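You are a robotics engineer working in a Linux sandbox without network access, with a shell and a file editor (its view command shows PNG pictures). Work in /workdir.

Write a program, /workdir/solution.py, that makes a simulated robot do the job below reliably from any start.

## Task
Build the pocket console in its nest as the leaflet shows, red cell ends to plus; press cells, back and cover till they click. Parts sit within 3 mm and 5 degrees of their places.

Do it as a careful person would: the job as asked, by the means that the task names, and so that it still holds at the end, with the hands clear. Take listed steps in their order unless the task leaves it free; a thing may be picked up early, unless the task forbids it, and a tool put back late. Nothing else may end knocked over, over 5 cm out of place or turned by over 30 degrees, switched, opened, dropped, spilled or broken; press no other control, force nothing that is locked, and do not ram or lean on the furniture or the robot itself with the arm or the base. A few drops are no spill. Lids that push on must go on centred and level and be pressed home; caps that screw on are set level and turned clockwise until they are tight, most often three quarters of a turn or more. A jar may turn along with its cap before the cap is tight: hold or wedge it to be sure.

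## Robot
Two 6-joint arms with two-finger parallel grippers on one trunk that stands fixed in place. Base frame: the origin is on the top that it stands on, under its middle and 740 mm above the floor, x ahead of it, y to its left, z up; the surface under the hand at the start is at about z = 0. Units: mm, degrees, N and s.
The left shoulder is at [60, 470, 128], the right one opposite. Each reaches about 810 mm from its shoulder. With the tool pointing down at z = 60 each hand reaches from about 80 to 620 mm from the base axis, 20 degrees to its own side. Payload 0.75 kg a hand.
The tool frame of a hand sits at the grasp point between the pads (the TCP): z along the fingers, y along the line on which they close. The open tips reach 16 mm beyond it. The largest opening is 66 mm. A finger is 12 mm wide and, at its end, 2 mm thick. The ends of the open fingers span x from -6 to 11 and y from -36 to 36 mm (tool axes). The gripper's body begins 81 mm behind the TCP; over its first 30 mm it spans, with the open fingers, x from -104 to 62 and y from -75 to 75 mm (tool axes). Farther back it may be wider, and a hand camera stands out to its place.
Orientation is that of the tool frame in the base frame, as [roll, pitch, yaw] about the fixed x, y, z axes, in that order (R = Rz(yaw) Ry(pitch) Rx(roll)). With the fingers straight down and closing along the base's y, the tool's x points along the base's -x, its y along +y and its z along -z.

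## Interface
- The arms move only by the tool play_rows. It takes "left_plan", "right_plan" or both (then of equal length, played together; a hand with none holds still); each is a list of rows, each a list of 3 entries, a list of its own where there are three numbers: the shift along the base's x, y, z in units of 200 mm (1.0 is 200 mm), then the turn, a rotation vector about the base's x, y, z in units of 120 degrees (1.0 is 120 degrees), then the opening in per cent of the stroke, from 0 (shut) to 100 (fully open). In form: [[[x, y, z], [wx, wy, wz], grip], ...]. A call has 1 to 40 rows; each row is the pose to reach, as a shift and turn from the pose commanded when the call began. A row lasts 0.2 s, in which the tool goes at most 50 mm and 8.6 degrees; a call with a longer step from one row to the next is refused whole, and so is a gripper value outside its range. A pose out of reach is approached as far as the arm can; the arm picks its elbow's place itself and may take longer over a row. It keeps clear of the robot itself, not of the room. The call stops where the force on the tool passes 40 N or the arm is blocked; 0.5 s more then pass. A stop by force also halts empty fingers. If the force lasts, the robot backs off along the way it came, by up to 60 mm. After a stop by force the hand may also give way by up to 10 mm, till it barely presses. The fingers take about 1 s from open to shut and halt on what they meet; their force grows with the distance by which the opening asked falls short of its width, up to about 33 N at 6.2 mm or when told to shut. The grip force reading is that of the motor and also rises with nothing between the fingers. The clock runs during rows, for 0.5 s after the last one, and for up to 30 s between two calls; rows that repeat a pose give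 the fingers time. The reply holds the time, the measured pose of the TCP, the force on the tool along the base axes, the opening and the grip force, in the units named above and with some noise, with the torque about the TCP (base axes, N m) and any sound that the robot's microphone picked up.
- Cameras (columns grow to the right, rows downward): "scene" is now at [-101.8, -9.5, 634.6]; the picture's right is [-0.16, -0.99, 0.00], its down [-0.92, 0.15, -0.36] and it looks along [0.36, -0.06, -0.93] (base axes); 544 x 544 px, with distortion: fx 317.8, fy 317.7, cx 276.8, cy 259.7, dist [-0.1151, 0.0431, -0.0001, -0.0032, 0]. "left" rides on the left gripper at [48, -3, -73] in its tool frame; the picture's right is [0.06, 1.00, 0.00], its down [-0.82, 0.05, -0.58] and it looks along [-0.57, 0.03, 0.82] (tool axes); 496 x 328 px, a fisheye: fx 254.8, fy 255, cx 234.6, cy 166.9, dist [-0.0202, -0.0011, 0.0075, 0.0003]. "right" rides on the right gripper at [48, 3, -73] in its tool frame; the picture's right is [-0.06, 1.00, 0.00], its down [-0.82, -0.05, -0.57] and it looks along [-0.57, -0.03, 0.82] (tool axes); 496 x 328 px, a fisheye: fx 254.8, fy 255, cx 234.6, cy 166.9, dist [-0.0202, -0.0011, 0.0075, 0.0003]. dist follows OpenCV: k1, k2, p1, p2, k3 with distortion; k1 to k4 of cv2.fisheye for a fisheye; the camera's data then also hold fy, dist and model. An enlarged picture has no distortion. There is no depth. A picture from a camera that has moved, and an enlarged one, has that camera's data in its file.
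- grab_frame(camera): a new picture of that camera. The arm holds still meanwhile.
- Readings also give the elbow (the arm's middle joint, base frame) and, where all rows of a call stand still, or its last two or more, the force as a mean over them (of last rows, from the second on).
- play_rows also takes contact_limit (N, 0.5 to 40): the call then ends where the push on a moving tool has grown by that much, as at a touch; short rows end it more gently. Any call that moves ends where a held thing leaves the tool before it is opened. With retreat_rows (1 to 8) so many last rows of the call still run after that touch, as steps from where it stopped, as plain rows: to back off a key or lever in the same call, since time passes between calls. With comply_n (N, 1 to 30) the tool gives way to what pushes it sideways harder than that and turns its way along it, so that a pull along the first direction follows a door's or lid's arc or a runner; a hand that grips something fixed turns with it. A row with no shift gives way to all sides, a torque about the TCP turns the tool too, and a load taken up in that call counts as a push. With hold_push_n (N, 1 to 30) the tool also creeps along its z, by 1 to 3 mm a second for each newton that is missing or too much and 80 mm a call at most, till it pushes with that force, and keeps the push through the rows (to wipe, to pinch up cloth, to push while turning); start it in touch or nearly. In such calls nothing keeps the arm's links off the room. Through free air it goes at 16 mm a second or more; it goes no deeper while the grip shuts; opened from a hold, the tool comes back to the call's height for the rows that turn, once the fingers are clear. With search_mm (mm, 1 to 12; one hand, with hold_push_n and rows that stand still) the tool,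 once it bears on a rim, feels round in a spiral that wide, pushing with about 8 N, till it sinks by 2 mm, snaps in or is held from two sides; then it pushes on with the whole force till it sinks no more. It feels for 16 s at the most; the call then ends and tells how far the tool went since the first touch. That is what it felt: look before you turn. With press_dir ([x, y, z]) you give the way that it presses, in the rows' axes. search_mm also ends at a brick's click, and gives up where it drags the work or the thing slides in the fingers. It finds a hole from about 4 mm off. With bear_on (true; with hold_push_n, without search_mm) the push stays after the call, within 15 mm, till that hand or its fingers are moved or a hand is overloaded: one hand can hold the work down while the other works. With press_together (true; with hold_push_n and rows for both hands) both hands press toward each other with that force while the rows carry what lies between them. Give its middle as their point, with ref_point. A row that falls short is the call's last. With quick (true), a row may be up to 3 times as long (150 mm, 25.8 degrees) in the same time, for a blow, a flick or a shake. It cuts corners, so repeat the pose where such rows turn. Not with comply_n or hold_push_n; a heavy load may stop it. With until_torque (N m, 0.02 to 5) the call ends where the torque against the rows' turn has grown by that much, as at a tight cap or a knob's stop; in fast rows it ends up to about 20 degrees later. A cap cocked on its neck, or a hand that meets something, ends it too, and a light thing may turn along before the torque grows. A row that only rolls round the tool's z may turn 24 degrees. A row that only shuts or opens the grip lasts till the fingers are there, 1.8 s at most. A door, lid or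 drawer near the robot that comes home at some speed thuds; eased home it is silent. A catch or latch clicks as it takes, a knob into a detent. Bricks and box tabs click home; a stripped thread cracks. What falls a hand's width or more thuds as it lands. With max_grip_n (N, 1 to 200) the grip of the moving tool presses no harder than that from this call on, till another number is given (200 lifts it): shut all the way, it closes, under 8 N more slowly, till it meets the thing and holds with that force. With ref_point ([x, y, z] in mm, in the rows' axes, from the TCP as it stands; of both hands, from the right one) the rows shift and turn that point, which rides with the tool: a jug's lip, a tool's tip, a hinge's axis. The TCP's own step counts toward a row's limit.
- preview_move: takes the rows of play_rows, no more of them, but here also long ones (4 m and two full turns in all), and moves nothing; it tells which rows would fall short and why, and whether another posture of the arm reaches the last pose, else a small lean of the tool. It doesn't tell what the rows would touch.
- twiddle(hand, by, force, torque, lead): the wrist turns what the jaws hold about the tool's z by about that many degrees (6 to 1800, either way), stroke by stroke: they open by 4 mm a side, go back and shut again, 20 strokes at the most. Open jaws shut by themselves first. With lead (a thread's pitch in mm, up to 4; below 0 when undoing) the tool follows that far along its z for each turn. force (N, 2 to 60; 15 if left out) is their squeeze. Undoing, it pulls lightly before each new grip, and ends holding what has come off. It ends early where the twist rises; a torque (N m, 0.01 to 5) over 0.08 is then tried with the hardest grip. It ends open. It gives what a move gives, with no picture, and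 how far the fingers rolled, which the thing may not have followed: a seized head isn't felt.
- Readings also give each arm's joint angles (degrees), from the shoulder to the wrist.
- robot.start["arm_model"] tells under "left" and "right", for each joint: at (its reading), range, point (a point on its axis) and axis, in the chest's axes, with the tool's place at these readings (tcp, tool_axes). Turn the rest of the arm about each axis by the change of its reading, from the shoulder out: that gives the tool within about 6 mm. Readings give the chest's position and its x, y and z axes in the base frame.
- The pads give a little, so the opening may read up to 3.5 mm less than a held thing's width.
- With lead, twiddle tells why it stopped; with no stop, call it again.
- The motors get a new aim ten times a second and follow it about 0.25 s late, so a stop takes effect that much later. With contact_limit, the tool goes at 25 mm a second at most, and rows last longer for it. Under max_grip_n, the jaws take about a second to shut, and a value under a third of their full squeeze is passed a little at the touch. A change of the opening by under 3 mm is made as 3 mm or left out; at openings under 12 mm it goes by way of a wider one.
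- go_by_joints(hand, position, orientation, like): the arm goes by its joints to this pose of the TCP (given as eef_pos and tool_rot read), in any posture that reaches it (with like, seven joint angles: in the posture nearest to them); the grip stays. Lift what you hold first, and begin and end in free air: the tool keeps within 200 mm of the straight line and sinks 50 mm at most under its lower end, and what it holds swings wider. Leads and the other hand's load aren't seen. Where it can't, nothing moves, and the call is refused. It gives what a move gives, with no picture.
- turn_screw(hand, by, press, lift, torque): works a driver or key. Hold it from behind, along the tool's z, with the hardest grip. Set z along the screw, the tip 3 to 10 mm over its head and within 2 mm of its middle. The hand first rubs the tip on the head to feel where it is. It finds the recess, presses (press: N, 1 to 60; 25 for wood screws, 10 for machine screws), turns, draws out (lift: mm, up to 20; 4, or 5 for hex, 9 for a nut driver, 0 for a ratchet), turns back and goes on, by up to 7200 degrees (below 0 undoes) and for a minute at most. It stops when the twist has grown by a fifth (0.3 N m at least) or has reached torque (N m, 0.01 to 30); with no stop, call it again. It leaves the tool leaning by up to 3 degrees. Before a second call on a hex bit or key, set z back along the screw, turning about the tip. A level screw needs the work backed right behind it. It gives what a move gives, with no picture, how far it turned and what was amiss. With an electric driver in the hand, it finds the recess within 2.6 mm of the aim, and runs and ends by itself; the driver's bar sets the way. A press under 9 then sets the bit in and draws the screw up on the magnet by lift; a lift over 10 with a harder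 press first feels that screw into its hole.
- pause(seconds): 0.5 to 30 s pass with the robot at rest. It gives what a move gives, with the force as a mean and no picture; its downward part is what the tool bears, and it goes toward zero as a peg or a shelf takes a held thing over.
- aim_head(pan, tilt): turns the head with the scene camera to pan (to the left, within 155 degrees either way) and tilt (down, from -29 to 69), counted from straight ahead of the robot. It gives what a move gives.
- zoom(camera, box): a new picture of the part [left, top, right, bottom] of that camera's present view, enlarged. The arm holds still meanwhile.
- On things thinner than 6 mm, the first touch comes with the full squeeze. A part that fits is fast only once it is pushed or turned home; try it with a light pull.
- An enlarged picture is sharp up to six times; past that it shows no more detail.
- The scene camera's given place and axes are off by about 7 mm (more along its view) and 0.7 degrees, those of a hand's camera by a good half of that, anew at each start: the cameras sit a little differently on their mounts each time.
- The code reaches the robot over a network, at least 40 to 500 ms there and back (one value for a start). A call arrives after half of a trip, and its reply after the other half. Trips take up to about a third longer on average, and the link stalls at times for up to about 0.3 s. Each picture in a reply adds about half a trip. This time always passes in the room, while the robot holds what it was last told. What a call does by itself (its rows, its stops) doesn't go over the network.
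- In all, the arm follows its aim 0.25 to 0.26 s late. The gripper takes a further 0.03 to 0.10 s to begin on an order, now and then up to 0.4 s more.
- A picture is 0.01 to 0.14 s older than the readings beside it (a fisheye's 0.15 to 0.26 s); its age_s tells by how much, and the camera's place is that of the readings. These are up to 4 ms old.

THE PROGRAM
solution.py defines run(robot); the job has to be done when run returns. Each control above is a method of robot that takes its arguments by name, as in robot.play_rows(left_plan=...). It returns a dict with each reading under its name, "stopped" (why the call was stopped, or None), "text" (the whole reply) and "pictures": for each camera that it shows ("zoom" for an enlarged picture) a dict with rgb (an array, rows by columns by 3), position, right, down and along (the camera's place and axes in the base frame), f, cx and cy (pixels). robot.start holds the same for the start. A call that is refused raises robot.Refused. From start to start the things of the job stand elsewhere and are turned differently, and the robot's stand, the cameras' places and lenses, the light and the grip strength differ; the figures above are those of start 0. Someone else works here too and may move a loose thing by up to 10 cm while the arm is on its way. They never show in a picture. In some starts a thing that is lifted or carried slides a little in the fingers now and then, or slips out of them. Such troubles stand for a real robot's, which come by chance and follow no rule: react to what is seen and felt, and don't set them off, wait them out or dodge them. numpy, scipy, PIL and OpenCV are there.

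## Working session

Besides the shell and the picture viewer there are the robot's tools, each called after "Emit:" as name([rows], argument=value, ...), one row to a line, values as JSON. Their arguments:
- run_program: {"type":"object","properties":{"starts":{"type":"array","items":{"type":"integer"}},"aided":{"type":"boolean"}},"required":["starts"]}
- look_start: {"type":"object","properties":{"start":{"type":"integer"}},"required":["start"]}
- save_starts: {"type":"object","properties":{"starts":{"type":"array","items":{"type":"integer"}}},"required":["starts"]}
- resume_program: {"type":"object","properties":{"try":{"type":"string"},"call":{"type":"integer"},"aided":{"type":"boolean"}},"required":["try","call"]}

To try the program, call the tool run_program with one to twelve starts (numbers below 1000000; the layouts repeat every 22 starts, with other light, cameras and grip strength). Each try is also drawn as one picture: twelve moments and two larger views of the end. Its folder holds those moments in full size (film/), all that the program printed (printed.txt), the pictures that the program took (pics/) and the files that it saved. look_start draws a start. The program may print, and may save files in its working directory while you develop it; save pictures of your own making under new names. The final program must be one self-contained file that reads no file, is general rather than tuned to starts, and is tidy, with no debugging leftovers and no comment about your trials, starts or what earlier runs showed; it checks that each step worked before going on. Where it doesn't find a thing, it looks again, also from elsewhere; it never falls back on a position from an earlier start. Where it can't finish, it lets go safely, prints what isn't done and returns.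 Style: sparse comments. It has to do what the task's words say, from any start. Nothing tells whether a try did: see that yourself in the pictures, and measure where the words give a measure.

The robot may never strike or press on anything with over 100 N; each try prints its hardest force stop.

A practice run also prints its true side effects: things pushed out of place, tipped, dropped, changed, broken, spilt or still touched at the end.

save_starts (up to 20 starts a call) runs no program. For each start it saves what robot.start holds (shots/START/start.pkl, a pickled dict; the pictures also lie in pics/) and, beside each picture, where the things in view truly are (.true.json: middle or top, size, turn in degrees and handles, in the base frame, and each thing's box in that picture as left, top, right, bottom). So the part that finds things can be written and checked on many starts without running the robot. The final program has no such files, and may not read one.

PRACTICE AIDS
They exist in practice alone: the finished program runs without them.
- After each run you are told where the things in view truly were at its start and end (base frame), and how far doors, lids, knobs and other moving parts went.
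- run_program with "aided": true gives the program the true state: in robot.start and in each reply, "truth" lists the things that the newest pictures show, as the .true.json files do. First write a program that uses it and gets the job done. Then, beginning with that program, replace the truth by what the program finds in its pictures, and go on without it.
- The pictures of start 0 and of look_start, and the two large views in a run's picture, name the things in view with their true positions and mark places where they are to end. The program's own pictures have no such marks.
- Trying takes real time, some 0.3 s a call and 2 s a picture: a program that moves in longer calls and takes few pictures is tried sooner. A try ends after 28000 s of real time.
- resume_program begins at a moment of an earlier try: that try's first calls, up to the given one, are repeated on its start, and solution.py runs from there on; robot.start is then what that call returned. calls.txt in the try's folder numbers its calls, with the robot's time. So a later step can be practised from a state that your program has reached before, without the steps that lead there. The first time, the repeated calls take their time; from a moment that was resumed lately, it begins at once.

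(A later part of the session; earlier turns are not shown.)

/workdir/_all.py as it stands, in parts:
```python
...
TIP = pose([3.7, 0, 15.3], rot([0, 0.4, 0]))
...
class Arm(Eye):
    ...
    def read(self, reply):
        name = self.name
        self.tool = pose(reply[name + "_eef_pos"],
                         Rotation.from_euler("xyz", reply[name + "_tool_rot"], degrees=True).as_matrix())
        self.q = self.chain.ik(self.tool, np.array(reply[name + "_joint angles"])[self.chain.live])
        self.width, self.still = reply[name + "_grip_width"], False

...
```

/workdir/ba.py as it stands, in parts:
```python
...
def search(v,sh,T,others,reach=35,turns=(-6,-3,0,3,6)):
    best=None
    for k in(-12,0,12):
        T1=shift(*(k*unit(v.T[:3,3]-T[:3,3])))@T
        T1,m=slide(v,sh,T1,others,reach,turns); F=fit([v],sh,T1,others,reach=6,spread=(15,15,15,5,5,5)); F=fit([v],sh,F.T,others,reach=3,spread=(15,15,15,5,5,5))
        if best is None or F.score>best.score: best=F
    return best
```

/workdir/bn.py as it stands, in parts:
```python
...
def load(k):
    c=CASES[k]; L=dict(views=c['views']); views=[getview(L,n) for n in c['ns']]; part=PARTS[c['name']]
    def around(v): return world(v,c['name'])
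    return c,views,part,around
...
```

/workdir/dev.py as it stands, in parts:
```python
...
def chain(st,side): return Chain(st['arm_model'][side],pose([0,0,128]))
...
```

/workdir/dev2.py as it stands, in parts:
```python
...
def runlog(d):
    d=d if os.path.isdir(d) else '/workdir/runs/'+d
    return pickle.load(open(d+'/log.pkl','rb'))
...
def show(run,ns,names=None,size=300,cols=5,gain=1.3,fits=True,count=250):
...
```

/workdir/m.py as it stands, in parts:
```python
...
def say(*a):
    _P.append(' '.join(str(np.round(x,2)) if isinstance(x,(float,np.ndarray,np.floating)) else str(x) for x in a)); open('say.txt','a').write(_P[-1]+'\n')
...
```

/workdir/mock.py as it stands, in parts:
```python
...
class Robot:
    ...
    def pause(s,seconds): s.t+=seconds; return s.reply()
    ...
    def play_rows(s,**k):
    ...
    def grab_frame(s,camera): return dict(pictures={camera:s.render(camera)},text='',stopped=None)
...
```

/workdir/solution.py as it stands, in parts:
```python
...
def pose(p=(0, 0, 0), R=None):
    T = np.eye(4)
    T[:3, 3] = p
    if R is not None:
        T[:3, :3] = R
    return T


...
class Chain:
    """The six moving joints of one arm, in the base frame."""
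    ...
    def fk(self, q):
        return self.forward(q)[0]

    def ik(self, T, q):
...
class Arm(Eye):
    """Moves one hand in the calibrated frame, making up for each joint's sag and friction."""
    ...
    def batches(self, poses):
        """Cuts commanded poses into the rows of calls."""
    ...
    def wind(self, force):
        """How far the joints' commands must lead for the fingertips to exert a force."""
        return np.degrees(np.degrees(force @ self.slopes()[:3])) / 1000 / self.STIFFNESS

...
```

```bash
cd /workdir; sed -n 405,455p runs/022_start11/say.txt | cut -c1-170; cat > t38.py <<'E'
import glob,re
for d in sorted(glob.glob('runs/*/say.txt')):
    if int(d[5:8])<21: continue
    L=open(d).read().split('\n')
    out=[]
    for k,l in enumerate(L):
        if "EXTRA {'heard'" in l and ('snap' in l or 'click' in l):
            nxt=next((m for m in L[k+1:k+12] if re.search(r'guide|creep|push |let_go|align|press',m)),'')
            w=re.search(r'guide|creep|push |let_go|align|press',nxt); w=w.group(0).strip() if w else '?'
            s=next((m for m in L[k+1:] if 'SITS' in m),'')
            m=re.search(r'SITS (.*?) \[(.*?)\]',s)
            if m: out.append(f"{m.group(1)[:6]}:{w}:{m.group(2).split()[1]}")
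    print(d[5:18],' '.join(out))
E
python t38.py
```

```text
1186+5  #223   guide <51.9 211.7 12.5 l179> [4] -> -0.25 [-0.19  0.06  0.25] [-0.2 -0.2  0.2]
     in hand #224 True [0.94, 0.84] [-0.46  0.05  0.09 -0.   -0.87  0.12] at [-0.34  0.05 -1.96] hold z -2.05 w 9.2
1192+4  #224   guide <51.2 211.6 17.5 l179> [3] -> -0.18 [ 0.21  1.33 -0.18] [-0.9  0.1 -0.2]
1173+26 #224  pick left near cell [13] -> None
     in hand #225 True [0.98, 0.95] [ 0.25 -0.02 -0.33  0.01  1.48 -0.02] at [-0.09  0.03 -2.3 ] hold z -2.05 w 9.2
1210    #226   obs left face 0.87 170 [-0.1   0.73  0.05  0.41  0.75  0.06] [-0.05 -0.5  -0.07]
     in hand #228 True [0.99, 0.93] [-0.08  0.06  0.09  0.01 -0.44  0.27] at [-0.17  0.09 -2.2 ] hold z -2.05 w 9.2
1214+0  #228   align <154.3 21.9 38.9 l179> [0] -> None [  0.    -1.8  -14.88] [-0.3 -0.   0. ]
1214+8  #228   creep <154.3 21.9 50.4 l179> [6] -> None [-0.13  0.19 -0.17] [0.  0.1 0.1]
1222    #229   obs left face 0.88 194 [ 0.02  0.03  0.43 -0.19  0.77  0.04] [-0.1  -0.33 -0.39]
     in hand #231 True [0.96, 0.81] [ 0.03 -0.01 -0.01 -0.    0.17 -0.11] at [-0.14  0.08 -2.22] hold z -2.05 w 9.2
1222+0  #231   align <154.4 21.9 38.7 l179> [0] -> None [ -0.     0.1  -11.55] [-0.1  0.2  0.2]
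1222+4  #231   creep <154.4 21.9 49.2 l179> [2] -> None [ 0.07 -0.12 -0.66] [-0.3  0.2  0.3]
     EXTRA {'heard': 'snap'} None
     TEXT heard: snap
1226+16 #231   guide <154.4 21.9 38.7 l179> [13] -> 0.07 [ 0.07  1.03 -0.07] [0.7 0.  0.4]
1243+4  #231    creep <154.4 22.2 43.7 l179> [3] -> None [-0.2 -0.7  1.9] [-0.9 -0.1 -0.1]
1242+7  #231   let_go left board [5] -> None
1199+50 #231  seat left <-13.0 0.0 7.3 l0> [29] -> None
1251    #232   obs left face 0.87 151 [-0.26 -0.12 -0.56  0.11  0.24 -0.02] [ 0.07 -0.09  0.12]
1255    #234   obs left face 0.81 131 [-0.06  0.23  0.98 -0.35  0.02 -0.02] [ 0.1  -0.22 -0.59]
1255    #235   SITS near cell [0.6 1.1] [ 0.5 -0.3  1.1 -0.1  0.  -0.1] 0.94 C
1173+82 #235 attempt near cell [44] -> True
     WALL 1894 cpu 113
1173+82 #235fit_in near cell [44] -> None
1255+0  #235   choose_grasp left back [0] -> (grip57.8/10 <0.0 0.0 8.0 l180> 66)
1260    #236   obs left board tray 0.9 229 [ 1.13  0.82  0.02  0.08 -0.01  0.08] [-0.46 -0.11 -0.25]
1263+0  #237   align <219.7 242.9 12.2 l180> [0] -> None [  0.03  -0.85 -12.67] [-0.2 -0.1 -0.2]
1263+2  #237   creep <219.7 242.9 18.2 l180> [2] -> None [-0.4  -0.07 -0.38] [0.5 0.3 0.1]
1265+6  #237   guide <219.7 242.9 12.2 l180> [5] -> 0.22 [-1.32  1.15 -0.22] [ 0.  -0.   0.1]
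     in hand #238 True [0.98, 0.98] [-0.09 -0.18  0.1   0.08 -0.27  0.09] at [ 0.92 -0.18  0.1 ] hold z 0.0 w 57.3
1273+5  #238   guide <220.6 241.8 17.5 l180> [4] -> -0.42 [-0.58 -0.4  -0.42] [-1.  -0.5 -0.3]
1255+25 #238  pick left back [15] -> None
     in hand #239 True [0.97, 0.97] [ 0.06  0.07 -0.02  0.48 -0.   -0.05] at [ 0.98 -0.11  0.08] hold z 0.0 w 57.3
1287    #240   obs left face 0.69 122 [-0.45 -0.31 -0.62 -0.21  0.38 -0.12] [-0.01  0.11  0.24]
1291    #241   obs left face 0.72 114 [ 0.44 -0.44 -0.19  0.07  0.41 -0.15] [-0.28  0.28  0.29]
     in hand #242 True [0.95, 0.96] [ 0.05 -0.11  0.01 -0.53  0.16 -0.05] at [ 1.03 -0.22  0.1 ] hold z 0.0 w 57.3
1296+0  #242   align <167.8 19.9 40.0 l180> [0] -> None [  0.86   0.26 -10.26] [-0.1 -0.1 -0.1]
1296+4  #242   creep <167.8 19.9 46.0 l180> [3] -> None [-0.42 -0.05 -0.53] [ 0.2 -0.1  0.1]
1299    #243   obs left face 0.82 157 [-0.64 -0.18 -0.55 -0.13 -0.42 -0.04] [0.2  0.31 0.63]
     in hand #244 True [0.91, 0.91] [-0.15  0.09  0.03  0.74 -0.19  0.05] at [ 0.89 -0.13  0.13] hold z 0.0 w 57.3
1299+0  #244   align <167.5 20.0 40.1 l179> [0] -> None [-1.04  0.06 -6.87] [ 0.4 -0.9  0.2]
1299+4  #244   creep <167.5 20.0 45.1 l179> [3] -> None [ 0.1  -0.04 -0.27] [ 0.4 -0.9  0.2]
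1304+8  #244   guide <167.5 20.0 40.1 l179> [7] -> 2.37 [ 0.13  0.15 -2.37] [ 0.8 -0.8  0.1]
     EXTRA {'heard': 'snap'} None
     TEXT heard: snap
1314+4  #244    creep <167.1 21.9 47.9 l180> [3] -> None [-0.03 -0.25  1.37] [-0.7 -0.  -0.2]
1312+7  #244   let_go left face [5] -> None
1280+39 #244  seat left <0.0 0.0 31.8 l0> [21] -> None
1321    #245   obs left face 0.7 321 [ 0.4  -0.4   0.05  0.05 -0.15 -0.11] [-0.11  0.36  0.13]
1325    #247   obs left face 0.7 316 [ 0.13  0.74  1.4  -0.5   0.06  0.06] [-0.14 -0.14 -0.65]
021_start0/sa 
021_start1/sa far ce:guide:0.03 near c:guide:-0.46 back 0:push:0.21 cover :push:0.01
021_start10/s 
021_start11/s far ce:push:1.93 near c:guide:0.48 back 2:creep:0.69 cover :push:0.04
021_start13/s 
021_start15/s 
021_start16/s far ce:guide:-0.22 near c:push:0.27 back 0:push:-0.14 cover :push:-0.02
021_start2/sa far ce:guide:-0.41 near c:guide:-0.13 back 1:push:0.55 cover :push:-0.04
021_start5/sa far ce:guide:0.36 near c:guide:-0.46 back i:press:-3.8
021_start6/sa 
021_start7/sa far ce:guide:0.25 near c:guide:0.32 back i:push:2.82
021_start9/sa 
022_start10/s far ce:guide:0.3 near c:guide:0.9 back:guide:0.4 cover:push:0.6
022_start11/s far ce:guide:1.7 near c:guide:1.1 back:creep:2.1 cover:push:0.8
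022_start12/s far ce:guide:2.7 near c:push:0.1 back:push:1.1 cover:push:0.6
022_start13/s far ce:guide:0.1 near c:guide:1.3 back:guide:1. cover:push:0.5
022_start14/s far ce:guide:4.3 near c:guide:0.6 back:push:0.1 cover:push:0.7
022_start15/s far ce:guide:0.4 near c:guide:0.1
022_start17/s far ce:push:2.9 near c:guide:1.2 back:push:0.5 cover:guide:1.
022_start3/sa 
022_start5/sa far ce:guide:0.5 near c:guide:0.1 back:push:0.2 cover:push:0.8
022_start6/sa far ce:guide:0.3 near c:guide:1.3 back:push:0.3 cover:push:0.8
022_start7/sa far ce:guide:0.5 near c:guide:0.2 back:push:0.3 cover:push:0.6
022_start9/sa 
023_start15/s 
023_start22/s 
023_start23/s far ce:push:4.1
023_start24/s far ce:guide:1.5 near c:push:0.6 back:push:0.5 cover:push:1.
023_start26/s 
023_start3/sa 
023_start30/s 
023_start38/s far ce:push:0.3
023_start40/s 
023_start41/s 
023_start5/sa 
023_start9/sa 
024_start15/s far ce:guide:0.5 near c:push:0.3 back:guide:0.4 cover:push:0.6
024_start22/s far ce:guide:0.1 near c:guide:0.2 back:creep:1.7 cover:push:0.8
024_start23/s 
024_start26/s far ce:guide:1.6 near c:push:0.4 back:push:0.4 cover:push:0.8
024_start3/sa far ce:guide:0.4 near c:guide:0.9 back:push:0.9 cover:guide:1.1
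024_start30/s 
024_start38/s far ce:guide:0.5 near c:push:0.2 back:guide:0.5 cover:push:0.6
024_start40/s far ce:guide:0.2 near c:guide:0.4 back:push:0.2 cover:guide:0.9
024_start41/s 
024_start5/sa far ce:guide:0.3 near c:guide:0.1 back:push:0.3 cover:push:0.7
024_start9/sa far ce:guide:0.4 near c:guide:0.1 back:push:0.2 cover:push:0.7
025_start30/s far ce:guide:1.1 near c:guide:0.7 back:push:0.4 cover:push:0.7
025_start41/s far ce:guide:0.1 near c:guide:0.4 back:push:0.5 cover:push:0.7
025_start44/s far ce:guide:0.4 near c:guide:1.
025_start45/s far ce:guide:0.6 near c:guide:1.4 back:push:0.8 cover:push:0.8
025_start46/s 
025_start48/s far ce:guide:0.2 near c:push:0.1 back:push:0.3 cover:guide:1.
025_start50/s far ce:guide:1.1 near c:guide:0.3 back:push:0.5 cover:push:1.
025_start51/s far ce:guide:0.8 near c:guide:1.7 back:push:0.6 cover:push:0.9
025_start54/s far ce:guide:0.3 near c:guide:1.4 back:push:0.5 cover:push:0.8
025_start55/s far ce:guide:1.1 near c:guide:1.8 back:push:1.1 cover:push:0.7
025_start56/s far ce:guide:0.5 near c:push:0.2 back:push:0.3 cover:guide:0.5
025_start57/s far ce:guide:0.6 near c:push:0.3 back:push:0.1 cover:push:0.4
027_start47/s far ce:guide:0.4 near c:guide:0.6 back:push:0.3 cover:push:0.9
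027_start49/s far ce:guide:0.1 near c:guide:0.2 back:push:0.2 cover:push:0.7
027_start52/s far ce:guide:0.3 near c:guide:1. back:push:0.8 cover:push:0.7
027_start53/s far ce:guide:0.4 near c:guide:1.1 back:push:0.4 cover:push:0.6
027_start58/s far ce:guide:0.3 near c:guide:0.3 back:push:0.3 cover:push:0.7
027_start59/s far ce:push:0.6 near c:guide:0.6 back:push:0.6 cover:guide:1.
027_start60/s far ce:guide:0.2 near c:guide:0.2 back:push:0.2 cover:push:0.8
027_start61/s far ce:guide:0.4 near c:guide:0.7 back:push:0.4 cover:push:0.9
027_start62/s far ce:push:0.1 near c:guide:0.6 back:push:0.4 cover:push:0.7
027_start63/s far ce:guide:0.3 near c:push:0.6 back:push:0.5 cover:push:0.4
027_start66/s far ce:guide:0.8 near c:guide:0.6 back:guide:0.4 cover:push:0.6
027_start68/s far ce:push:0.6 near c:guide:0.7 back:push:0.8 cover:push:0.8
032_start100/ far ce:push:0.1 near c:push:1. back:push:0.6 cover:push:0.9
032_start102/ far ce:guide:0.2 near c:guide:0.1 back:push:0.3 cover:push:1.
032_start108/ far ce:push:0.1 near c:guide:0.7 back:push:0.1 cover:push:0.8
032_start130/ far ce:push:0.1 near c:push:0.5 back:push:0.3 cover:push:0.6
032_start152/ far ce:guide:0.4 near c:push:0.6 back:push:0.3 cover:push:0.1
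032_start174/ far ce:guide:0.3 near c:push:0.9 back:push:0.3 cover:push:0.7
032_start86/s far ce:push:0. near c:push:0.7 back:push:0.5 cover:push:1.
032_start88/s far ce:guide:1.2 near c:guide:1.3 back:push:0.7 cover:push:0.7
032_start89/s far ce:guide:0.4 near c:guide:0.8 back:guide:0.2 cover:push:0.7
032_start91/s far ce:push:0.1 near c:guide:1.2 back:push:1.1 cover:push:0.7
032_start97/s far ce:guide:0.8 near c:guide:0.2 back:push:0.2 cover:push:1.1
032_start98/s far ce:guide:1.2 near c:guide:1.3 back:push:0.4 cover:push:0.8
041_start184/ 
042_start184/ cover:push:0.5
043_start198/ far ce:guide:1.1 near c:push:0.3 back:push:0.2 cover:push:0.6
043_start199/ far ce:push:1. near c:push:0. back:guide:0. cover:push:0.8
043_start200/ far ce:guide:0.2 near c:guide:0.1 back:push:0.4 cover:push:0.7
043_start201/ far ce:guide:0.8 near c:push:1.3 back:push:0.4 cover:push:0.6
043_start202/ far ce:guide:0.7 near c:guide:1.5 back:push:0.8 cover:push:1.
043_start203/ far ce:guide:0.9 near c:guide:1.3 back:push:0.5 cover:push:0.5
043_start204/ far ce:push:0.6 near c:guide:1. back:push:0.1 cover:push:0.9
043_start205/ far ce:guide:0.3 near c:push:0.3 back:push:0.3 cover:push:0.9
043_start206/ far ce:push:0.5 near c:guide:1.2 back:push:0.4 cover:push:0.5
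043_start207/ far ce:guide:0.8 near c:guide:1.4 back:creep:1.9 cover:push:0.8
043_start208/ 
043_start209/ far ce:guide:0.3 near c:guide:1.4 back:press:0.7 cover:push:0.9
```

```bash
cd /workdir; cat > t39.py <<'E'
import glob,pickle,sys
exec(open('/workdir/dev2.py').read())
for d in sorted(glob.glob('runs/*/log.pkl')):
    if int(d[5:8])<15: continue
    try: L=pickle.load(open(d,'rb'))
    except Exception as e: continue
    R=[l for l in L['log'] if l['kind']=='read' and l.get('truth')]
    if R:
        c=[(l['t'],[(e['centre'],e['foot_top_z']) for e in l['truth'] if 'cell' in e['name'] and e['centre'][2]>35]) for l in R]
        c=[x for x in c if x[1]]
        print(d,len(R),c[-1:] )
E
python t39.py; ls runs/022_start11 runs/043_start207; grep -l "small cell" runs/*/*.txt | head; head -c 1500 runs/043_start207/calls.txt
```

```text
runs/015_start17/log.pkl 83 []
runs/016_start0/log.pkl 304 []
runs/016_start17/log.pkl 447 []
runs/016_start2/log.pkl 287 []
runs/016_start7/log.pkl 288 []
runs/022_start11:
calls.txt
film
film.png
log.pkl
pics
printed.txt
say.txt
solution.py

runs/043_start207:
calls.txt
film
film.png
log.pkl
pics
printed.txt
say.txt
solution.py
runs/013_start17/say.txt
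runs/037_start176/printed.txt
1 1.3 s aim_head
2 1.7 s grab_frame
3 2.5 s preview_move
4 6.6 s play_rows
5 7.8 s go_by_joints
6 8.2 s preview_move
7 11.1 s play_rows
8 12.3 s go_by_joints
9 12.7 s grab_frame
10 13.6 s zoom
11 15.8 s grab_frame
12 16.7 s zoom
13 18.7 s grab_frame
14 20.0 s zoom
15 21.8 s zoom
16 22.5 s zoom
17 23.8 s zoom
18 24.5 s zoom
19 25.4 s zoom
20 26.2 s zoom
21 27.8 s play_rows
22 28.9 s play_rows
23 29.4 s zoom
24 30.0 s zoom
25 33.4 s play_rows
26 34.5 s play_rows
27 34.9 s zoom
28 37.6 s play_rows
29 38.0 s preview_move
30 40.6 s play_rows
31 41.7 s play_rows
32 42.1 s grab_frame
33 43.6 s preview_move
34 49.0 s play_rows
35 50.1 s play_rows
36 50.5 s grab_frame
37 51.8 s preview_move
38 55.6 s play_rows
39 56.8 s play_rows
40 57.2 s grab_frame
41 58.7 s preview_move
42 63.2 s play_rows
43 64.4 s play_rows
44 64.8 s grab_frame
45 65.7 s preview_move
46 69.4 s play_rows
47 70.5 s play_rows
48 71.0 s grab_frame
49 71.7 s zoom
50 72.4 s preview_move
51 76.0 s play_rows
52 77.1 s play_rows
53 77.5 s grab_frame
54 78.2 s zoom
55 79.2 s preview_move
56 87.7 s play_rows
57 88.9 s play_rows
58 89.3 s grab_frame
59 90.0 s zoom
60 96.7 s preview_move
61 103.0 s play_rows
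62 103.4 s zoom
63 104.1 s zoom
64 105.4 s zoom
65 106.1 s zoom
66 107.0 s zoom
67 107.9 s zoom
68 109.1 s preview_move
69 112.6 s play_rows
70 113.8 s play_rows
71 114.3 s grab_frame
72 115.1 s zoom
73 115.9 s preview_move
74 119.0 s play_rows
75 120.1 s play_rows
76 120.6 s grab_frame
77 121.3 s zoom
78 122.2 s preview_
```

```bash
cd /workdir; cat dev2.py | head -80; grep -n "1226\.\|122[0-9]\.[0-9] s\|123[0-9]\.[0-9] s\|124[0-5]\.[0-9] s" runs/022_start11/calls.txt
```

```text
import pickle,json,glob,sys,os,time
src=''.join(open(f).read() for f in sorted(glob.glob('/workdir/src/*.py')))
open('/workdir/_all.py','w').write(src)
_d=open('/workdir/dev.py').read()
exec(compile(src,'/workdir/_all.py','exec'))
exec(_d[_d.index('def start(s)'):])
_l=open('/workdir/exp/lib0.py').read(); exec(_l[_l.index('def pack('):_l.index('def jump(')])
np.set_printoptions(precision=2,suppress=True,linewidth=200)
def truth(s):
    th={}
    for f in sorted(glob.glob(f'/workdir/shots/{s}/pics/*.true.json')):
        for t in json.load(open(f))['things']: th.setdefault((t['name'],tuple(round(c) for c in t.get('centre',[0]))),t)
    return list(th.values())
class Fx: pass
NAMES={'orange key':'round orange keycap','teal key':'round teal keycap','cross key':'cross keycap','speaker':'small speaker'}
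PARTS={p.name:p for p in parts_list(Fx(),Fx(),Fx())}
SHAPES={'face':face_shape(),'key tray':key_tray_shape(),'board tray':board_tray_shape(),**{n:p.shape for n,p in PARTS.items()}}
NEST=nest_shape()
def runlog(d):
    d=d if os.path.isdir(d) else '/workdir/runs/'+d
    return pickle.load(open(d+'/log.pkl','rb'))
def getview(L,n):
    d=L['views'][n]; v=View.__new__(View); v.__dict__.update(d); v.slopes={}; v.rgb=cv2.imdecode(d['jpg'],1)[...,::-1].copy()
    v.own=[] if d['eye']=='scene' else [(jaws(round(2*d['width'])/2),d['hand'])]
    return v
def world(v,*without):
    W=getattr(v,'world',{}); return [TABLE,FEET]+([(NEST,W['face'])] if 'face' in W else [])+[(SHAPES[n],T) for n,T in W.items() if n not in without]+v.own
def show(run,ns,names=None,size=300,cols=5,gain=1.3,fits=True,count=250):
    L=runlog(run) if isinstance(run,str) else run; ims=[]
    for n in ns:
        v=getview(L,n); F=[l for l in L['log'] if l['kind']=='fit' and n in l['views'] and l['name'] in SHAPES]
        k=size/v.size[0]; t=str(n)
        if F and fits:
            f=max(F,key=lambda l:l['score']); im=overlay(v,[(SHAPES[f['name']],f['T'])],world(v,f['name']),k=k,count=count,gain=gain); t+=f" {f['name'][:12]} {f['score']:.2f}"
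        else: im=overlay(v,[],k=k,gain=gain)
        ims.append(label(im,t))
    return ims
def out(ims,cols=5):
    if os.path.exists('v/a.png'): os.remove('v/a.png')
    savepng('v/a.png',grid_im(ims,cols))
def trace(run,t0,t1,ref=None):
    L=runlog(run) if isinstance(run,str) else run; R=[l for l in L['log'] if l['kind']=='read' and t0<=l['t']<=t1]
    T0=R[0]['T']; C0=R[0]['cmd']; ref=T0[:3,3] if ref is None else np.array(ref)
    for l in R: print('%.0f'%l['t'],'at',l['T'][:3,3]-ref,'cmd',(l['cmd']@TIP)[:3,3]-(C0@TIP)[:3,3]+T0[:3,3]-ref,'rot',gap(T0,l['T'])[3:].round(1),'f',np.round(l['f']).astype(int),l['w'],l['ff'])
def crop(v,c,r,size=300,gain=1.4):
    c=np.array(c,float); k=size/(2*r); M=np.array([[k,0,size/2-k*c[0]],[0,k,size/2-k*c[1]]]); im=cv2.warpAffine(v.rgb,M,(size,size),flags=cv2.INTER_CUBIC)
    return np.clip(255*(im/255.)**(1/gain),0,255).astype(np.uint8)
def trace2(run,t0,t1,ref,s=0,arm='right'):
    L=runlog(run) if isinstance(run,str) else run; ch=chain(start(s),arm); R=[l for l in L['log'] if l['kind']=='read' and l['arm']==arm and t0<=l['t']<=t1]; T0=R[0]['T']
    K=np.array([130.,130,227,78,100,20])
    for l in R:
        q=l['q']; T,J=ch.forward(q); J[:3]+=np.radians(np.cross(J[3:].T,T[:3,:3]@TIP[:3,3]).T); r=np.linalg.norm((T[:3,3]-ch.point[1])[:2])
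        lag=ch.ik(l['cmd'],q)-q-[0,-.5-.0015*r,-.3,0,.02,0]
        print('%.0f'%l['t'],l['T'][:3,3]-ref,'lag',lag[:5],'rot',gap(T0,l['T'])[3:].round(1),'f',np.round(l['f']).astype(int),l['w'],l['ff'])
def scat(x,y,c,title='',size=350):
    im=np.full((size,size,3),255,np.uint8); x=np.asarray(x,float); y=np.asarray(y,float)
    X=25+(x-x.min())/np.ptp(x)*(size-35); Y=size-25-(y-y.min())/np.ptp(y)*(size-45)
    for a,b,k in zip(X,Y,c): cv2.circle(im,(int(a),int(b)),2,tuple(int(v) for v in k),-1)
    cv2.putText(im,f'{title} x {x.min():.0f}..{x.max():.0f} y {y.min():.0f}..{y.max():.0f}',(3,12),0,.42,(0,0,0)); return im
910:910 1220.6 s play_rows
911:911 1221.8 s play_rows
912:912 1222.0 s grab_frame
913:913 1222.6 s grab_frame
914:914 1223.1 s zoom
915:915 1224.5 s play_rows
916:916 1225.8 s play_rows
917:917 1227.0 s play_rows
918:918 1228.2 s play_rows
919:919 1229.4 s play_rows
920:920 1230.6 s play_rows
921:921 1231.9 s play_rows
922:922 1233.1 s play_rows
923:923 1234.4 s play_rows
924:924 1235.6 s play_rows
925:925 1236.8 s play_rows
926:926 1238.0 s play_rows
927:927 1239.2 s play_rows
928:928 1240.4 s play_rows
929:929 1241.6 s play_rows
930:930 1243.2 s play_rows
931:931 1244.4 s play_rows
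932:932 1245.6 s play_rows
```

```bash
cd /workdir; cat > t40.py <<'E'
exec(open('/workdir/dev2.py').read())
L=runlog('022_start11')
R=[l for l in L['log'] if l['kind']=='read' and 1225<=l['t']<=1247]
for l in R: print(l['t'],l['T'][:3,3],(l['cmd']@TIP)[2,3].round(1),l['f'],l['w'],l['extra'])
print()
R=[l for l in L['log'] if l['kind']=='read' and 1110<=l['t']<=1165]
for l in R: print(l['t'],l['T'][:3,3],(l['cmd']@TIP)[2,3].round(1),l['f'],l['w'],l['extra'])
out(show(L,[233,235,246,248],size=450,fits=False),2)
E
python t40.py; sed -n 378,398p runs/022_start11/say.txt | cut -c1-150
```

```text
1225.8 [154.36  22.07  49.83] 60.6 [0.3, -2.8, 2.0] 9.2 {}
1227.0 [153.64  21.9   48.34] 58.2 [-0.6, -0.1, 2.5] 9.2 {}
1228.2 [154.59  22.25  46.26] 55.6 [0.3, -1.6, 4.0] 9.2 {}
1229.4 [154.56  22.12  45.96] 53.1 [0.0, -1.7, 5.6] 9.2 {}
1230.6 [154.7   21.6   44.64] 51.5 [0.7, -3.0, 5.4] 9.2 {}
1231.9 [154.52  21.42  42.66] 50.0 [1.0, -4.2, 4.5] 9.2 {}
1233.1 [154.48  21.3   42.25] 48.1 [0.7, -1.7, 6.5] 9.2 {}
1234.4 [154.38  21.3   42.05] 47.4 [1.4, -1.0, 6.4] 9.2 {}
1235.6 [154.27  21.3   41.85] 47.2 [-1.8, 7.1, 5.6] 9.2 {}
1236.8 [154.35  21.26  41.12] 46.6 [-3.3, 12.7, 4.9] 9.2 {}
1238.0 [154.51  21.21  39.64] 45.9 [0.2, -5.7, 7.6] 9.2 {}
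1239.2 [154.49  21.18  39.44] 44.6 [1.9, -6.2, 8.4] 9.2 {}
1240.4 [154.36  20.88  38.83] 44.3 [2.4, -5.8, 8.2] 9.2 {}
1241.6 [154.36  20.88  38.73] 45.2 [0.5, -2.9, 7.9] 9.2 {'heard': 'snap'}
1243.2 [154.28  22.11  36.72] 45.2 [-1.0, 5.1, 1.9] 22.3 {}
1244.4 [153.61  22.96  37.82] 48.5 [-3.6, 15.7, 0.0] 22.3 {}
1245.6 [154.33  21.45  40.31] 50.8 [-4.4, 14.5, -2.0] 22.3 {}
1246.8 [154.57  22.88  41.81] 56.4 [-5.1, 10.2, -3.4] 22.3 {}

1110.3 [181.59  18.22  48.14] 58.2 [1.3, -4.4, 2.0] 9.2 {}
1111.5 [180.45  19.75  45.49] 57.8 [3.6, -10.1, 5.6] 9.2 {}
1112.7 [180.5   19.47  44.51] 54.5 [3.0, -8.9, 5.4] 9.2 {}
1113.9 [180.77  19.51  43.04] 51.8 [2.8, -5.0, 3.5] 9.2 {}
1115.1 [181.06  19.56  41.96] 49.6 [4.0, -9.0, 7.4] 9.2 {}
1116.3 [181.05  19.46  41.86] 47.6 [1.7, -3.6, 8.7] 9.2 {}
1117.5 [181.04  19.6   41.09] 47.3 [3.5, -9.3, 10.6] 9.2 {}
1118.7 [181.11  19.48  40.98] 45.6 [3.3, -7.6, 10.6] 9.2 {}
1119.9 [181.11  19.38  40.88] 44.4 [2.3, -6.5, 12.6] 9.2 {}
1121.1 [181.17  19.6   39.91] 44.0 [1.8, -4.9, 9.9] 9.2 {}
1122.4 [181.16  19.6   39.81] 43.3 [2.3, -4.4, 10.9] 9.2 {}
1123.6 [181.16  19.7   39.71] 43.2 [2.1, -3.4, 10.6] 9.2 {}
1124.8 [181.16  19.7   39.71] 46.0 [3.3, -8.7, 8.3] 9.2 {}
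1126.4 [180.78  20.49  38.49] 46.0 [1.1, 2.0, 3.2] 22.3 {}
1127.6 [180.78  19.79  40.65] 50.7 [-3.4, 15.7, -2.1] 22.3 {}
1128.8 [180.78  20.3   42.64] 56.2 [-4.3, 12.4, -1.3] 22.3 {}
1130.0 [180.69  21.13  44.04] 60.3 [-3.3, 9.6, -3.1] 22.3 {}
1131.6 [181.2   20.99  60.58] 83.3 [4.3, -10.2, -1.0] 22.3 {}
1133.9 [179.8   14.76  79.19] 90.8 [-2.2, 11.8, -1.7] 65.9 {}
1137.9 [181.38  34.7   76.9 ] 96.2 [2.3, -5.0, -3.1] 65.9 {}
1143.8 [180.57  20.96  57.44] 69.1 [-3.9, 12.1, -2.2] 13.9 {}
1145.0 [180.62  20.23  54.13] 65.0 [-5.4, 14.2, -0.8] 13.9 {}
1146.2 [180.61  20.4   50.41] 61.7 [1.3, -6.7, 3.5] 13.9 {}
1147.4 [181.59  20.12  50.23] 60.0 [0.8, -4.7, 3.3] 13.9 {}
1148.6 [181.04  19.44  49.45] 57.6 [1.9, -3.5, 4.6] 13.9 {}
1149.8 [181.29  19.32  48.55] 55.4 [1.6, -3.2, 4.9] 13.9 {}
1151.0 [181.37  19.27  47.47] 54.0 [2.4, -6.7, 9.2] 13.7 {'heard': 'snap'}
1152.2 [181.36  19.17  47.17] 52.4 [2.2, -6.0, 10.4] 13.7 {}
1153.5 [181.34  19.14  46.97] 52.1 [2.0, -6.1, 11.1] 13.7 {}
1154.7 [181.23  18.84  46.87] 51.0 [3.1, -6.6, 11.9] 13.7 {}
1155.9 [181.19  19.12  45.87] 51.3 [1.9, -6.6, 10.4] 13.7 {}
1157.1 [181.19  18.97  45.89] 49.3 [1.5, -9.0, 14.0] 14.0 {}
1158.3 [181.25  18.92  45.89] 48.8 [4.0, -11.4, 15.0] 14.0 {}
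1159.5 [181.24  18.84  45.92] 47.4 [3.3, -10.3, 16.3] 14.1 {}
1160.8 [181.24  19.04  45.92] 51.4 [2.8, -7.6, 9.0] 13.9 {}
1162.2 [181.15  19.24  45.92] 45.5 [2.1, -6.5, 13.6] 13.4 {}
1163.5 [181.13  19.32  45.82] 39.6 [4.8, -13.1, 20.6] 13.4 {}
1164.9 [181.16  19.39  45.85] 33.8 [2.6, -7.4, 23.9] 13.3 {}
1101+0  #213   align <181.2 19.2 39.1 l179> [0] -> None [ -0.81   0.02 -11.49] [0.6 0.1 0.1]
1101+7  #213   creep <181.2 19.2 49.6 l179> [4] -> None [ 0.03 -0.11  0.67] [ 0.1  0.1 -0.1]
1108+17 #213   guide <181.2 19.2 39.1 l179> [14] -> 0.55 [ 0.07 -0.54 -0.55] [ 1.   0.3 -0. ]
1126+4  #213    creep <180.8 20.6 45.5 l179> [3] -> None [ 0.11 -0.49  1.44] [-1.3 -0.3 -0.3]
1125+7  #213   let_go left board [5] -> None
1088+44 #213  seat left <13.0 0.0 7.3 l0> [28] -> None
1134    #214   obs left face 0.9 138 [ 0.09  0.03 -0.89  0.09 -0.03 -0.21] [ 0.11 -0.04  0.45]
1138    #216   obs left face 0.86 123 [ 0.04 -0.37  0.89 -0.24  0.34 -0.35] [-0.01  0.18 -0.31]
1138    #217   SITS far cell [0.3 1.1] [ 0.1  0.2  1.1  0.  -0.   0.3] 0.95 
1144+4  #217   creep <181.3 20.0 49.7 l180> [3] -> None [-0.3  -0.11 -0.58] [ 0.  -0.   0.3]
     EXTRA {'heard': 'snap'} None
     TEXT heard: snap
1147+13 #217   guide <181.3 20.0 41.7 l180> [11] -> 4.27 [ 0.05  0.97 -4.27] [1.2 0.3 0.4]
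     push [-0.09  0.2   0.   -0.    0.   -0.  ] z 45.92 f [ 2.1 -6.5 13.6] True
     push [-0.02  0.08 -0.1  -0.1   0.01 -0.01] z 45.82 f [  4.8 -13.1  20.6] True
     push [ 0.03  0.07  0.03 -0.01 -0.1  -0.01] z 45.85 f [ 2.6 -7.4 23.9] True
1138+29 #217  press left far cell [19] -> None
1169    #218   obs left face 0.91 144 [ 0.73  1.52 -1.16 -0.2   0.38 -0.03] [-0.33 -0.54  0.57]
1173    #220   obs left face 0.79 119 [-0.39 -0.45  0.67 -0.56  0.57 -0.16] [ 0.04 -0.18 -0.04]
1173    #221   SITS far cell [1.8 1.7] [-0.7  1.7  1.7 -0.   0.   0.6] 0.83 C
1064+108#221 attempt far cell [64] -> True
```

View /workdir/v/a.png

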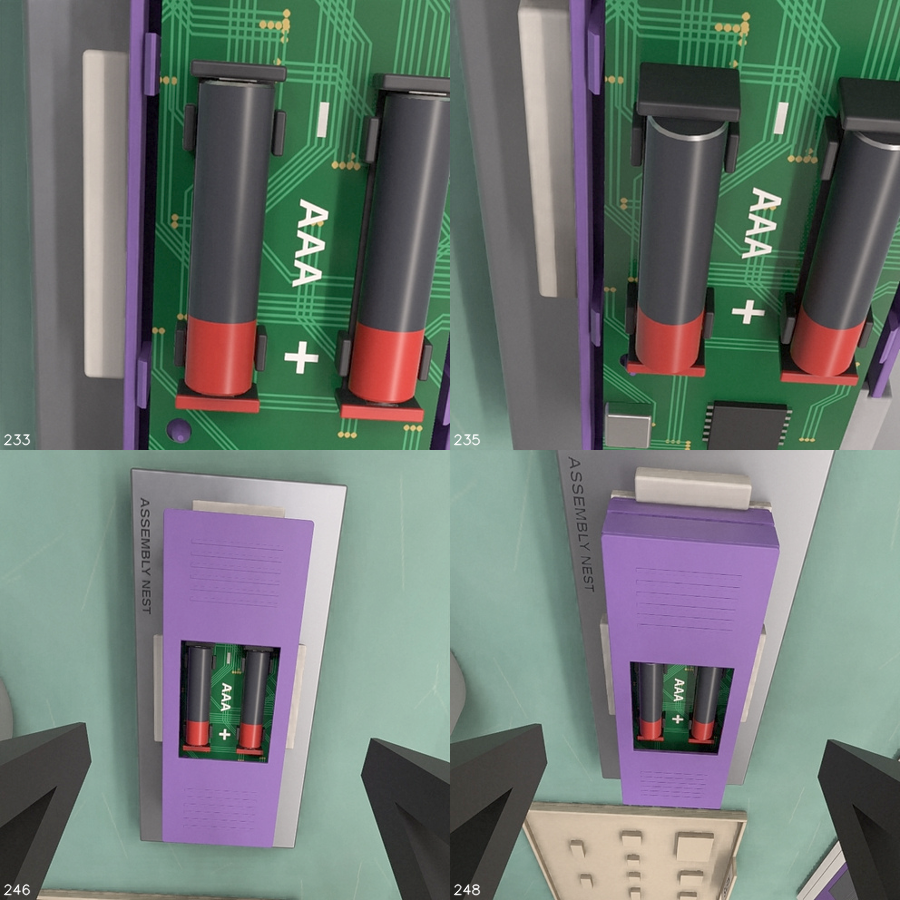

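```bash
cd /workdir; cat > exp/p2.py <<'E'


def run(robot):
    def show(tag, r):
        t = robot.grab_frame(camera='left').get('truth') or []
        print(tag, r['left_eef_pos'], r['left_ft_force'][2], r['left_grip_width'], r.get('heard'), r.get('stopped') and r['stopped'][:60], [(e['name'][6:12], e['centre'][2], e['foot_top_z']) for e in t if e['name'] in ('console back', 'small cell','console main board')])
    start = dict(robot.start)
    chest = pose(start["chest position"], Rotation.from_matrix(np.array(start["chest axes"]).T).as_matrix())
    arm = Arm.__new__(Arm); arm.robot, arm.name, arm.chain = robot, 'left', Chain(start['arm_model']['left'], chest)
    arm.read(start); arm.command = arm.tool; arm.opening = 0
    def push(sign):
        aim = arm.chain.ik(arm.command, arm.q)
        for plan, arm.command in arm.batches([arm.chain.fk(aim + arm.wind(f * np.array([0, 0, -sign]))) for f in (1., 2., 3.)]):
            r = robot.play_rows(max_grip_n=24, **plan); arm.read(r)
        return r
    def grip(w):
        arm.opening = w
        r = robot.play_rows(max_grip_n=24, left_plan=[[[0, 0, 0], [0, 0, 0], w / .66]] * 3); arm.read(r); return r
    show('now', robot.pause(seconds=0.5))
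    for k in range(25):
        r = push(0.2); show('push', r)
        if r['stopped'] or r.get('heard'): break
    show('wait', robot.pause(seconds=3))
    for k in range(3):
        r = push(1); show('PUSH', r)
E
cat src/*.py exp/p2.py > solution.py
```

```text
(no output)
```

Emit:
resume_program(try="022_start11", call=987, aided=true)

```text
start 11: the program ran to its end; ended at 1342 s after 30 calls; force stops 0; side effects: console back is still touched; picture: runs/046_start11/film.png
truly, at the start (base frame, mm): screen module middle [192.0, -169.0, 14.0], turned -90.0 degrees; small speaker middle [43.0, -121.0, 9.0], turned 129.0 degrees; cross keycap middle [92.0, -317.0, 11.0], turned -175.0 degrees; round orange keycap middle [77.0, -130.0, 10.0], turned -17.0 degrees; round teal keycap middle [58.0, -207.0, 10.0], turned 64.0 degrees; shoulder keycap middle [90.0, -181.0, 15.0], turned -90.0 degrees; shoulder keycap middle [90.0, -245.0, 15.0], turned -90.0 degrees; round contact pad middle [194.0, -275.0, 13.0], turned -90.0 degrees; oval contact pad middle [138.0, -273.0, 13.0], turned -90.0 degrees; console main board middle [145.0, 248.0, 20.0], turned -95.0 degrees; small cell middle [83.0, 207.0, 14.0], turned -95.0 degrees; small cell middle [51.0, 210.0, 14.0], turned -95.0 degrees; console back middle [219.0, 242.0, 12.0], turned -95.0 degrees; battery cover middle [75.0, 300.0, 15.0], turned -95.0 degrees; pocket console leaflet middle [414.0, -60.0, 133.0], turned -92.0 degrees; console face middle [170.0, 20.0, 29.0], turned -90.0 degrees
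truly, at the end (base frame, mm): shoulder keycap middle [197.0, -31.0, 27.0], turned -90.0 degrees; console main board middle [169.0, 21.0, 38.0], turned -90.0 degrees; small cell middle [182.0, 21.0, 40.0], turned -90.0 degrees; small cell middle [156.0, 21.0, 42.0], turned -90.0 degrees; console back middle [170.0, 20.0, 40.0], turned -90.0 degrees; battery cover middle [75.0, 300.0, 15.0], turned -95.0 degrees; console face middle [170.0, 20.0, 29.0], turned -90.0 degrees; assembly nest middle [170.0, 20.0, 13.0], turned -90.0 degrees; key tray middle [140.0, -215.0, 15.0], turned -90.0 degrees; orange t-shirt middle [299.0, -480.0, 30.0], its own corners (two of the hem, then the upper outer ends) [[221.0, -459.0, 2.0], [288.0, -509.0, 5.0], [286.0, -565.0, 1.0], [243.0, -391.0, 1.0]], the middle of its top edge [396.0, -505.0, 9.0], 18% lying open; board tray middle [143.0, 249.0, 15.0], turned -95.0 degrees; pocket console leaflet middle [414.0, -60.0, 133.0], turned -92.0 degrees
('e main', 38.0, [33.0, 44.0]), ('cell', 40.0, [35.0, 46.0]), ('cell', 42.0, [36.0, 47.0]), ('e back', 41.0, [33.0, 50.0])]
push [167.5, 21.6, 61.0] 9.4 57.3 None None [('e main', 38.0, [33.0, 44.0]), ('cell', 40.0, [35.0, 46.0]), ('cell', 42.0, [36.0, 47.0]), ('e back', 41.0, [33.0, 50.0])]
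push [167.4, 21.7, 61.0] 6.5 57.3 None None [('e main', 38.0, [33.0, 44.0]), ('cell', 40.0, [35.0, 46.0]), ('cell', 42.0, [36.0, 47.0]), ('e back', 41.0, [33.0, 50.0])]
push [167.3, 21.7, 61.0] 8.5 57.3 None None [('e main', 38.0, [33.0, 44.0]), ('cell', 40.0, [35.0, 46.0]), ('cell', 42.0, [36.0, 47.0]), ('e back', 41.0, [33.0, 50.0])]
push [167.3, 21.8, 61.0] 6.9 57.3 None None [('e main', 38.0, [33.0, 44.0]), ('cell', 40.0, [35.0, 46.0]), ('cell', 42.0, [36.0, 47.0]), ('e back', 41.0, [33.0, 50.0])]
push [167.3, 21.9, 60.9] 10.8 57.3 None None [('e main', 38.0, [33.0, 44.0]), ('cell', 40.0, [35.0, 46.0]), ('cell', 42.0, [36.0, 47.0]), ('e back', 41.0, [33.0, 50.0])]
push [167.3, 21.8, 60.9] 13.3 57.3 None None [('e main', 38.0, [33.0, 44.0]), ('cell', 40.0, [35.0, 46.0]), ('cell', 42.0, [36.0, 47.0]), ('e back', 41.0, [33.0, 50.0])]
push [167.3, 21.7, 60.8] 15.5 57.3 None None [('e main', 38.0, [33.0, 44.0]), ('cell', 40.0, [35.0, 46.0]), ('cell', 42.0, [36.0, 47.0]), ('e back', 41.0, [33.0, 50.0])]
push [167.3, 21.7, 60.7] 14.0 57.3 None None [('e main', 38.0, [33.0, 44.0]), ('cell', 40.0, [35.0, 46.0]), ('cell', 42.0, [36.0, 47.0]), ('e back', 41.0, [33.0, 50.0])]
push [167.2, 21.9, 60.6] 14.7 57.3 None None [('e main', 38.0, [33.0, 44.0]), ('cell', 40.0, [35.0, 46.0]), ('cell', 42.0, [36.0, 47.0]), ('e back', 41.0, [33.0, 50.0])]
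push [167.7, 21.9, 59.9] 15.6 57.3 snap None [('e main', 38.0, [33.0, 44.0]), ('cell', 40.0, [35.0, 46.0]), ('cell', 42.0, [36.0, 47.0]), ('e back', 40.0, [32.0, 49.0])]
wait [167.7, 22.0, 59.9] 15.9 57.3 None None [('e main', 38.0, [33.0, 44.0]), ('cell', 40.0, [35.0, 46.0]), ('cell', 42.0, [36.0, 47.0]), ('e back', 40.0, [32.0, 49.0])]
PUSH [167.7, 22.0, 59.8] 19.5 57.3 None None [('e main', 38.0, [33.0, 44.0]), ('cell', 40.0, [35.0, 46.0]), ('cell', 42.0, [36.0, 47.0]), ('e back', 40.0, [32.0, 49.0])]
PUSH [167.7, 22.0, 59.7] 27.8 57.3 None None [('e main', 38.0, [33.0, 44.0]), ('cell', 40.0, [35.0, 46.0]), ('cell', 42.0, [36.0, 47.0]), ('e back', 40.0, [32.0, 49.0])]
PUSH [167.7, 22.0, 59.6] 29.0 57.3 None None [('e main', 38.0, [33.0, 44.0]), ('cell', 40.0, [35.0, 46.0]), ('cell', 42.0, [36.0, 47.0]), ('e back', 40.0, [32.0, 49.0])]
```

```bash
cd /workdir; cat > t41.py <<'E'
exec(open('/workdir/dev2.py').read())
L=runlog('022_start11')
R=[l for l in L['log'] if l['kind']=='read' and 1225<=l['t']<=1242]
C=[l['cmd'].round(5).tolist() for l in R]
open('exp/p3.py','w').write('CMD='+repr(C)+'''
def run(robot):
    def show(tag, r):
        t = robot.grab_frame(camera='left').get('truth') or []
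        print(tag, r['left_eef_pos'][2], r['left_ft_force'][2], r['left_grip_width'], r.get('heard') or '', (r.get('stopped') or '')[:40], [(e['centre'][2], *e['foot_top_z']) for e in t if e['name'] in ('small cell','console main board') and e['centre'][0]<175])
    start = dict(robot.start)
    chest = pose(start["chest position"], Rotation.from_matrix(np.array(start["chest axes"]).T).as_matrix())
    arm = Arm.__new__(Arm); arm.robot, arm.name, arm.chain = robot, 'left', Chain(start['arm_model']['left'], chest)
    arm.read(start); arm.command = np.array(CMD[0]); arm.opening = 0
    def go(poses):
        for plan, arm.command in arm.batches(poses):
            r = robot.play_rows(max_grip_n=24, **plan); arm.read(r)
        return r
    def push(sign):
        aim = arm.chain.ik(arm.command, arm.q)
        return go([arm.chain.fk(aim + arm.wind(f * np.array([0, 0, -sign]))) for f in (1., 2., 3.)])
    def grip(w):
        arm.opening = w
        return go([arm.command] * 3)
    def replay(a, b, quiet=0):
        for k in range(a, b):
            r = go([np.array(CMD[k])] * 2)
            if k >= quiet or r.get('heard'): show(f'r{k}', r)
''')
E
python t41.py; cat src/*.py exp/p3.py > solution.py; cat >> solution.py <<'E'
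    replay(1, 14, 4)
    for k in range(7): show('PUSH', push(1))
E
tail -c 600 solution.py
```

```text
, arm.command in arm.batches(poses):
            r = robot.play_rows(max_grip_n=24, **plan); arm.read(r)
        return r
    def push(sign):
        aim = arm.chain.ik(arm.command, arm.q)
        return go([arm.chain.fk(aim + arm.wind(f * np.array([0, 0, -sign]))) for f in (1., 2., 3.)])
    def grip(w):
        arm.opening = w
        return go([arm.command] * 3)
    def replay(a, b, quiet=0):
        for k in range(a, b):
            r = go([np.array(CMD[k])] * 2)
            if k >= quiet or r.get('heard'): show(f'r{k}', r)
    replay(1, 14, 4)
    for k in range(7): show('PUSH', push(1))
```

Emit:
resume_program(try="022_start11", call=916, aided=true)

```text
start 11: the program ran to its end; ended at 1258 s after 37 calls; force stops 0; side effects: console board is still touched; console cell1 is still touched; picture: runs/047_start11/film.png
truly, at the start (base frame, mm): screen module middle [192.0, -169.0, 14.0], turned -90.0 degrees; small speaker middle [43.0, -121.0, 9.0], turned 129.0 degrees; cross keycap middle [92.0, -317.0, 11.0], turned -175.0 degrees; round orange keycap middle [77.0, -130.0, 10.0], turned -17.0 degrees; round teal keycap middle [58.0, -207.0, 10.0], turned 64.0 degrees; shoulder keycap middle [90.0, -181.0, 15.0], turned -90.0 degrees; shoulder keycap middle [90.0, -245.0, 15.0], turned -90.0 degrees; round contact pad middle [194.0, -275.0, 13.0], turned -90.0 degrees; oval contact pad middle [138.0, -273.0, 13.0], turned -90.0 degrees; console main board middle [145.0, 248.0, 20.0], turned -95.0 degrees; small cell middle [83.0, 207.0, 14.0], turned -95.0 degrees; small cell middle [51.0, 210.0, 14.0], turned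 -95.0 degrees; console back middle [219.0, 242.0, 12.0], turned -95.0 degrees; battery cover middle [75.0, 300.0, 15.0], turned -95.0 degrees; pocket console leaflet middle [414.0, -60.0, 133.0], turned -92.0 degrees; console face middle [170.0, 20.0, 29.0], turned -90.0 degrees
truly, at the end (base frame, mm): cross keycap middle [167.0, -29.0, 23.0], turned 0.0 degrees; shoulder keycap middle [197.0, 73.0, 27.0], turned -91.0 degrees; shoulder keycap middle [197.0, -31.0, 27.0], turned -90.0 degrees; console main board middle [169.0, 21.0, 38.0], turned -90.0 degrees; small cell middle [182.0, 21.0, 40.0], turned -90.0 degrees; small cell middle [156.0, 21.0, 40.0], turned -90.0 degrees; console back middle [219.0, 242.0, 12.0], turned -95.0 degrees; battery cover middle [75.0, 300.0, 15.0], turned -95.0 degrees; console face middle [170.0, 21.0, 29.0], turned -90.0 degrees; assembly nest middle [170.0, 20.0, 13.0], turned -90.0 degrees; key tray middle [140.0, -215.0, 15.0], turned -90.0 degrees; board tray middle [143.0, 249.0, 15.0], turned -95.0 degrees; orange t-shirt middle [299.0, -480.0, 30.0], its own corners (two of the hem, then the upper outer ends) [[221.0, -459.0, 2.0], [288.0, -509.0, 5.0], [286.0, -565.0, 1.0], [243.0, -391.0, 1.0]], the middle of its top edge [396.0, -505.0, 9.0], 18% lying open; pocket console leaflet middle [414.0, -60.0, 133.0], turned -92.0 degrees
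r4 64.8 4.9 9.2   [(38.0, 33.0, 44.0), (48.0, 42.0, 53.0)]
r5 63.3 5.0 9.2   [(38.0, 32.0, 43.0), (46.0, 41.0, 51.0)]
r6 62.5 5.6 9.2   [(38.0, 33.0, 44.0), (45.0, 40.0, 51.0)]
r7 62.1 7.6 9.2   [(38.0, 33.0, 44.0), (45.0, 40.0, 50.0)]
r8 61.9 3.4 9.2   [(38.0, 33.0, 44.0), (45.0, 40.0, 50.0)]
r9 61.6 6.7 9.2   [(38.0, 33.0, 44.0), (44.0, 39.0, 50.0)]
r10 61.0 8.9 9.2   [(38.0, 33.0, 44.0), (44.0, 39.0, 49.0)]
r11 60.0 8.7 9.2   [(38.0, 33.0, 44.0), (43.0, 38.0, 48.0)]
r12 58.5 8.9 9.2 snap  [(38.0, 33.0, 44.0), (42.0, 36.0, 47.0)]
r13 58.4 2.7 9.2   [(38.0, 33.0, 44.0), (41.0, 36.0, 47.0)]
PUSH 57.6 8.6 9.2   [(38.0, 32.0, 43.0), (40.0, 35.0, 45.0)]
PUSH 57.1 10.3 9.2   [(38.0, 32.0, 43.0), (40.0, 35.0, 45.0)]
PUSH 55.7 18.9 9.4   [(38.0, 33.0, 44.0), (40.0, 35.0, 46.0)]
PUSH 55.6 25.0 9.4   [(38.0, 33.0, 44.0), (40.0, 35.0, 46.0)]
PUSH 55.5 25.7 9.4   [(38.0, 33.0, 44.0), (40.0, 35.0, 46.0)]
PUSH 55.5 35.2 9.4   [(38.0, 33.0, 44.0), (40.0, 35.0, 46.0)]
PUSH 55.4 37.2 9.4   [(38.0, 33.0, 44.0), (40.0, 35.0, 46.0)]
```

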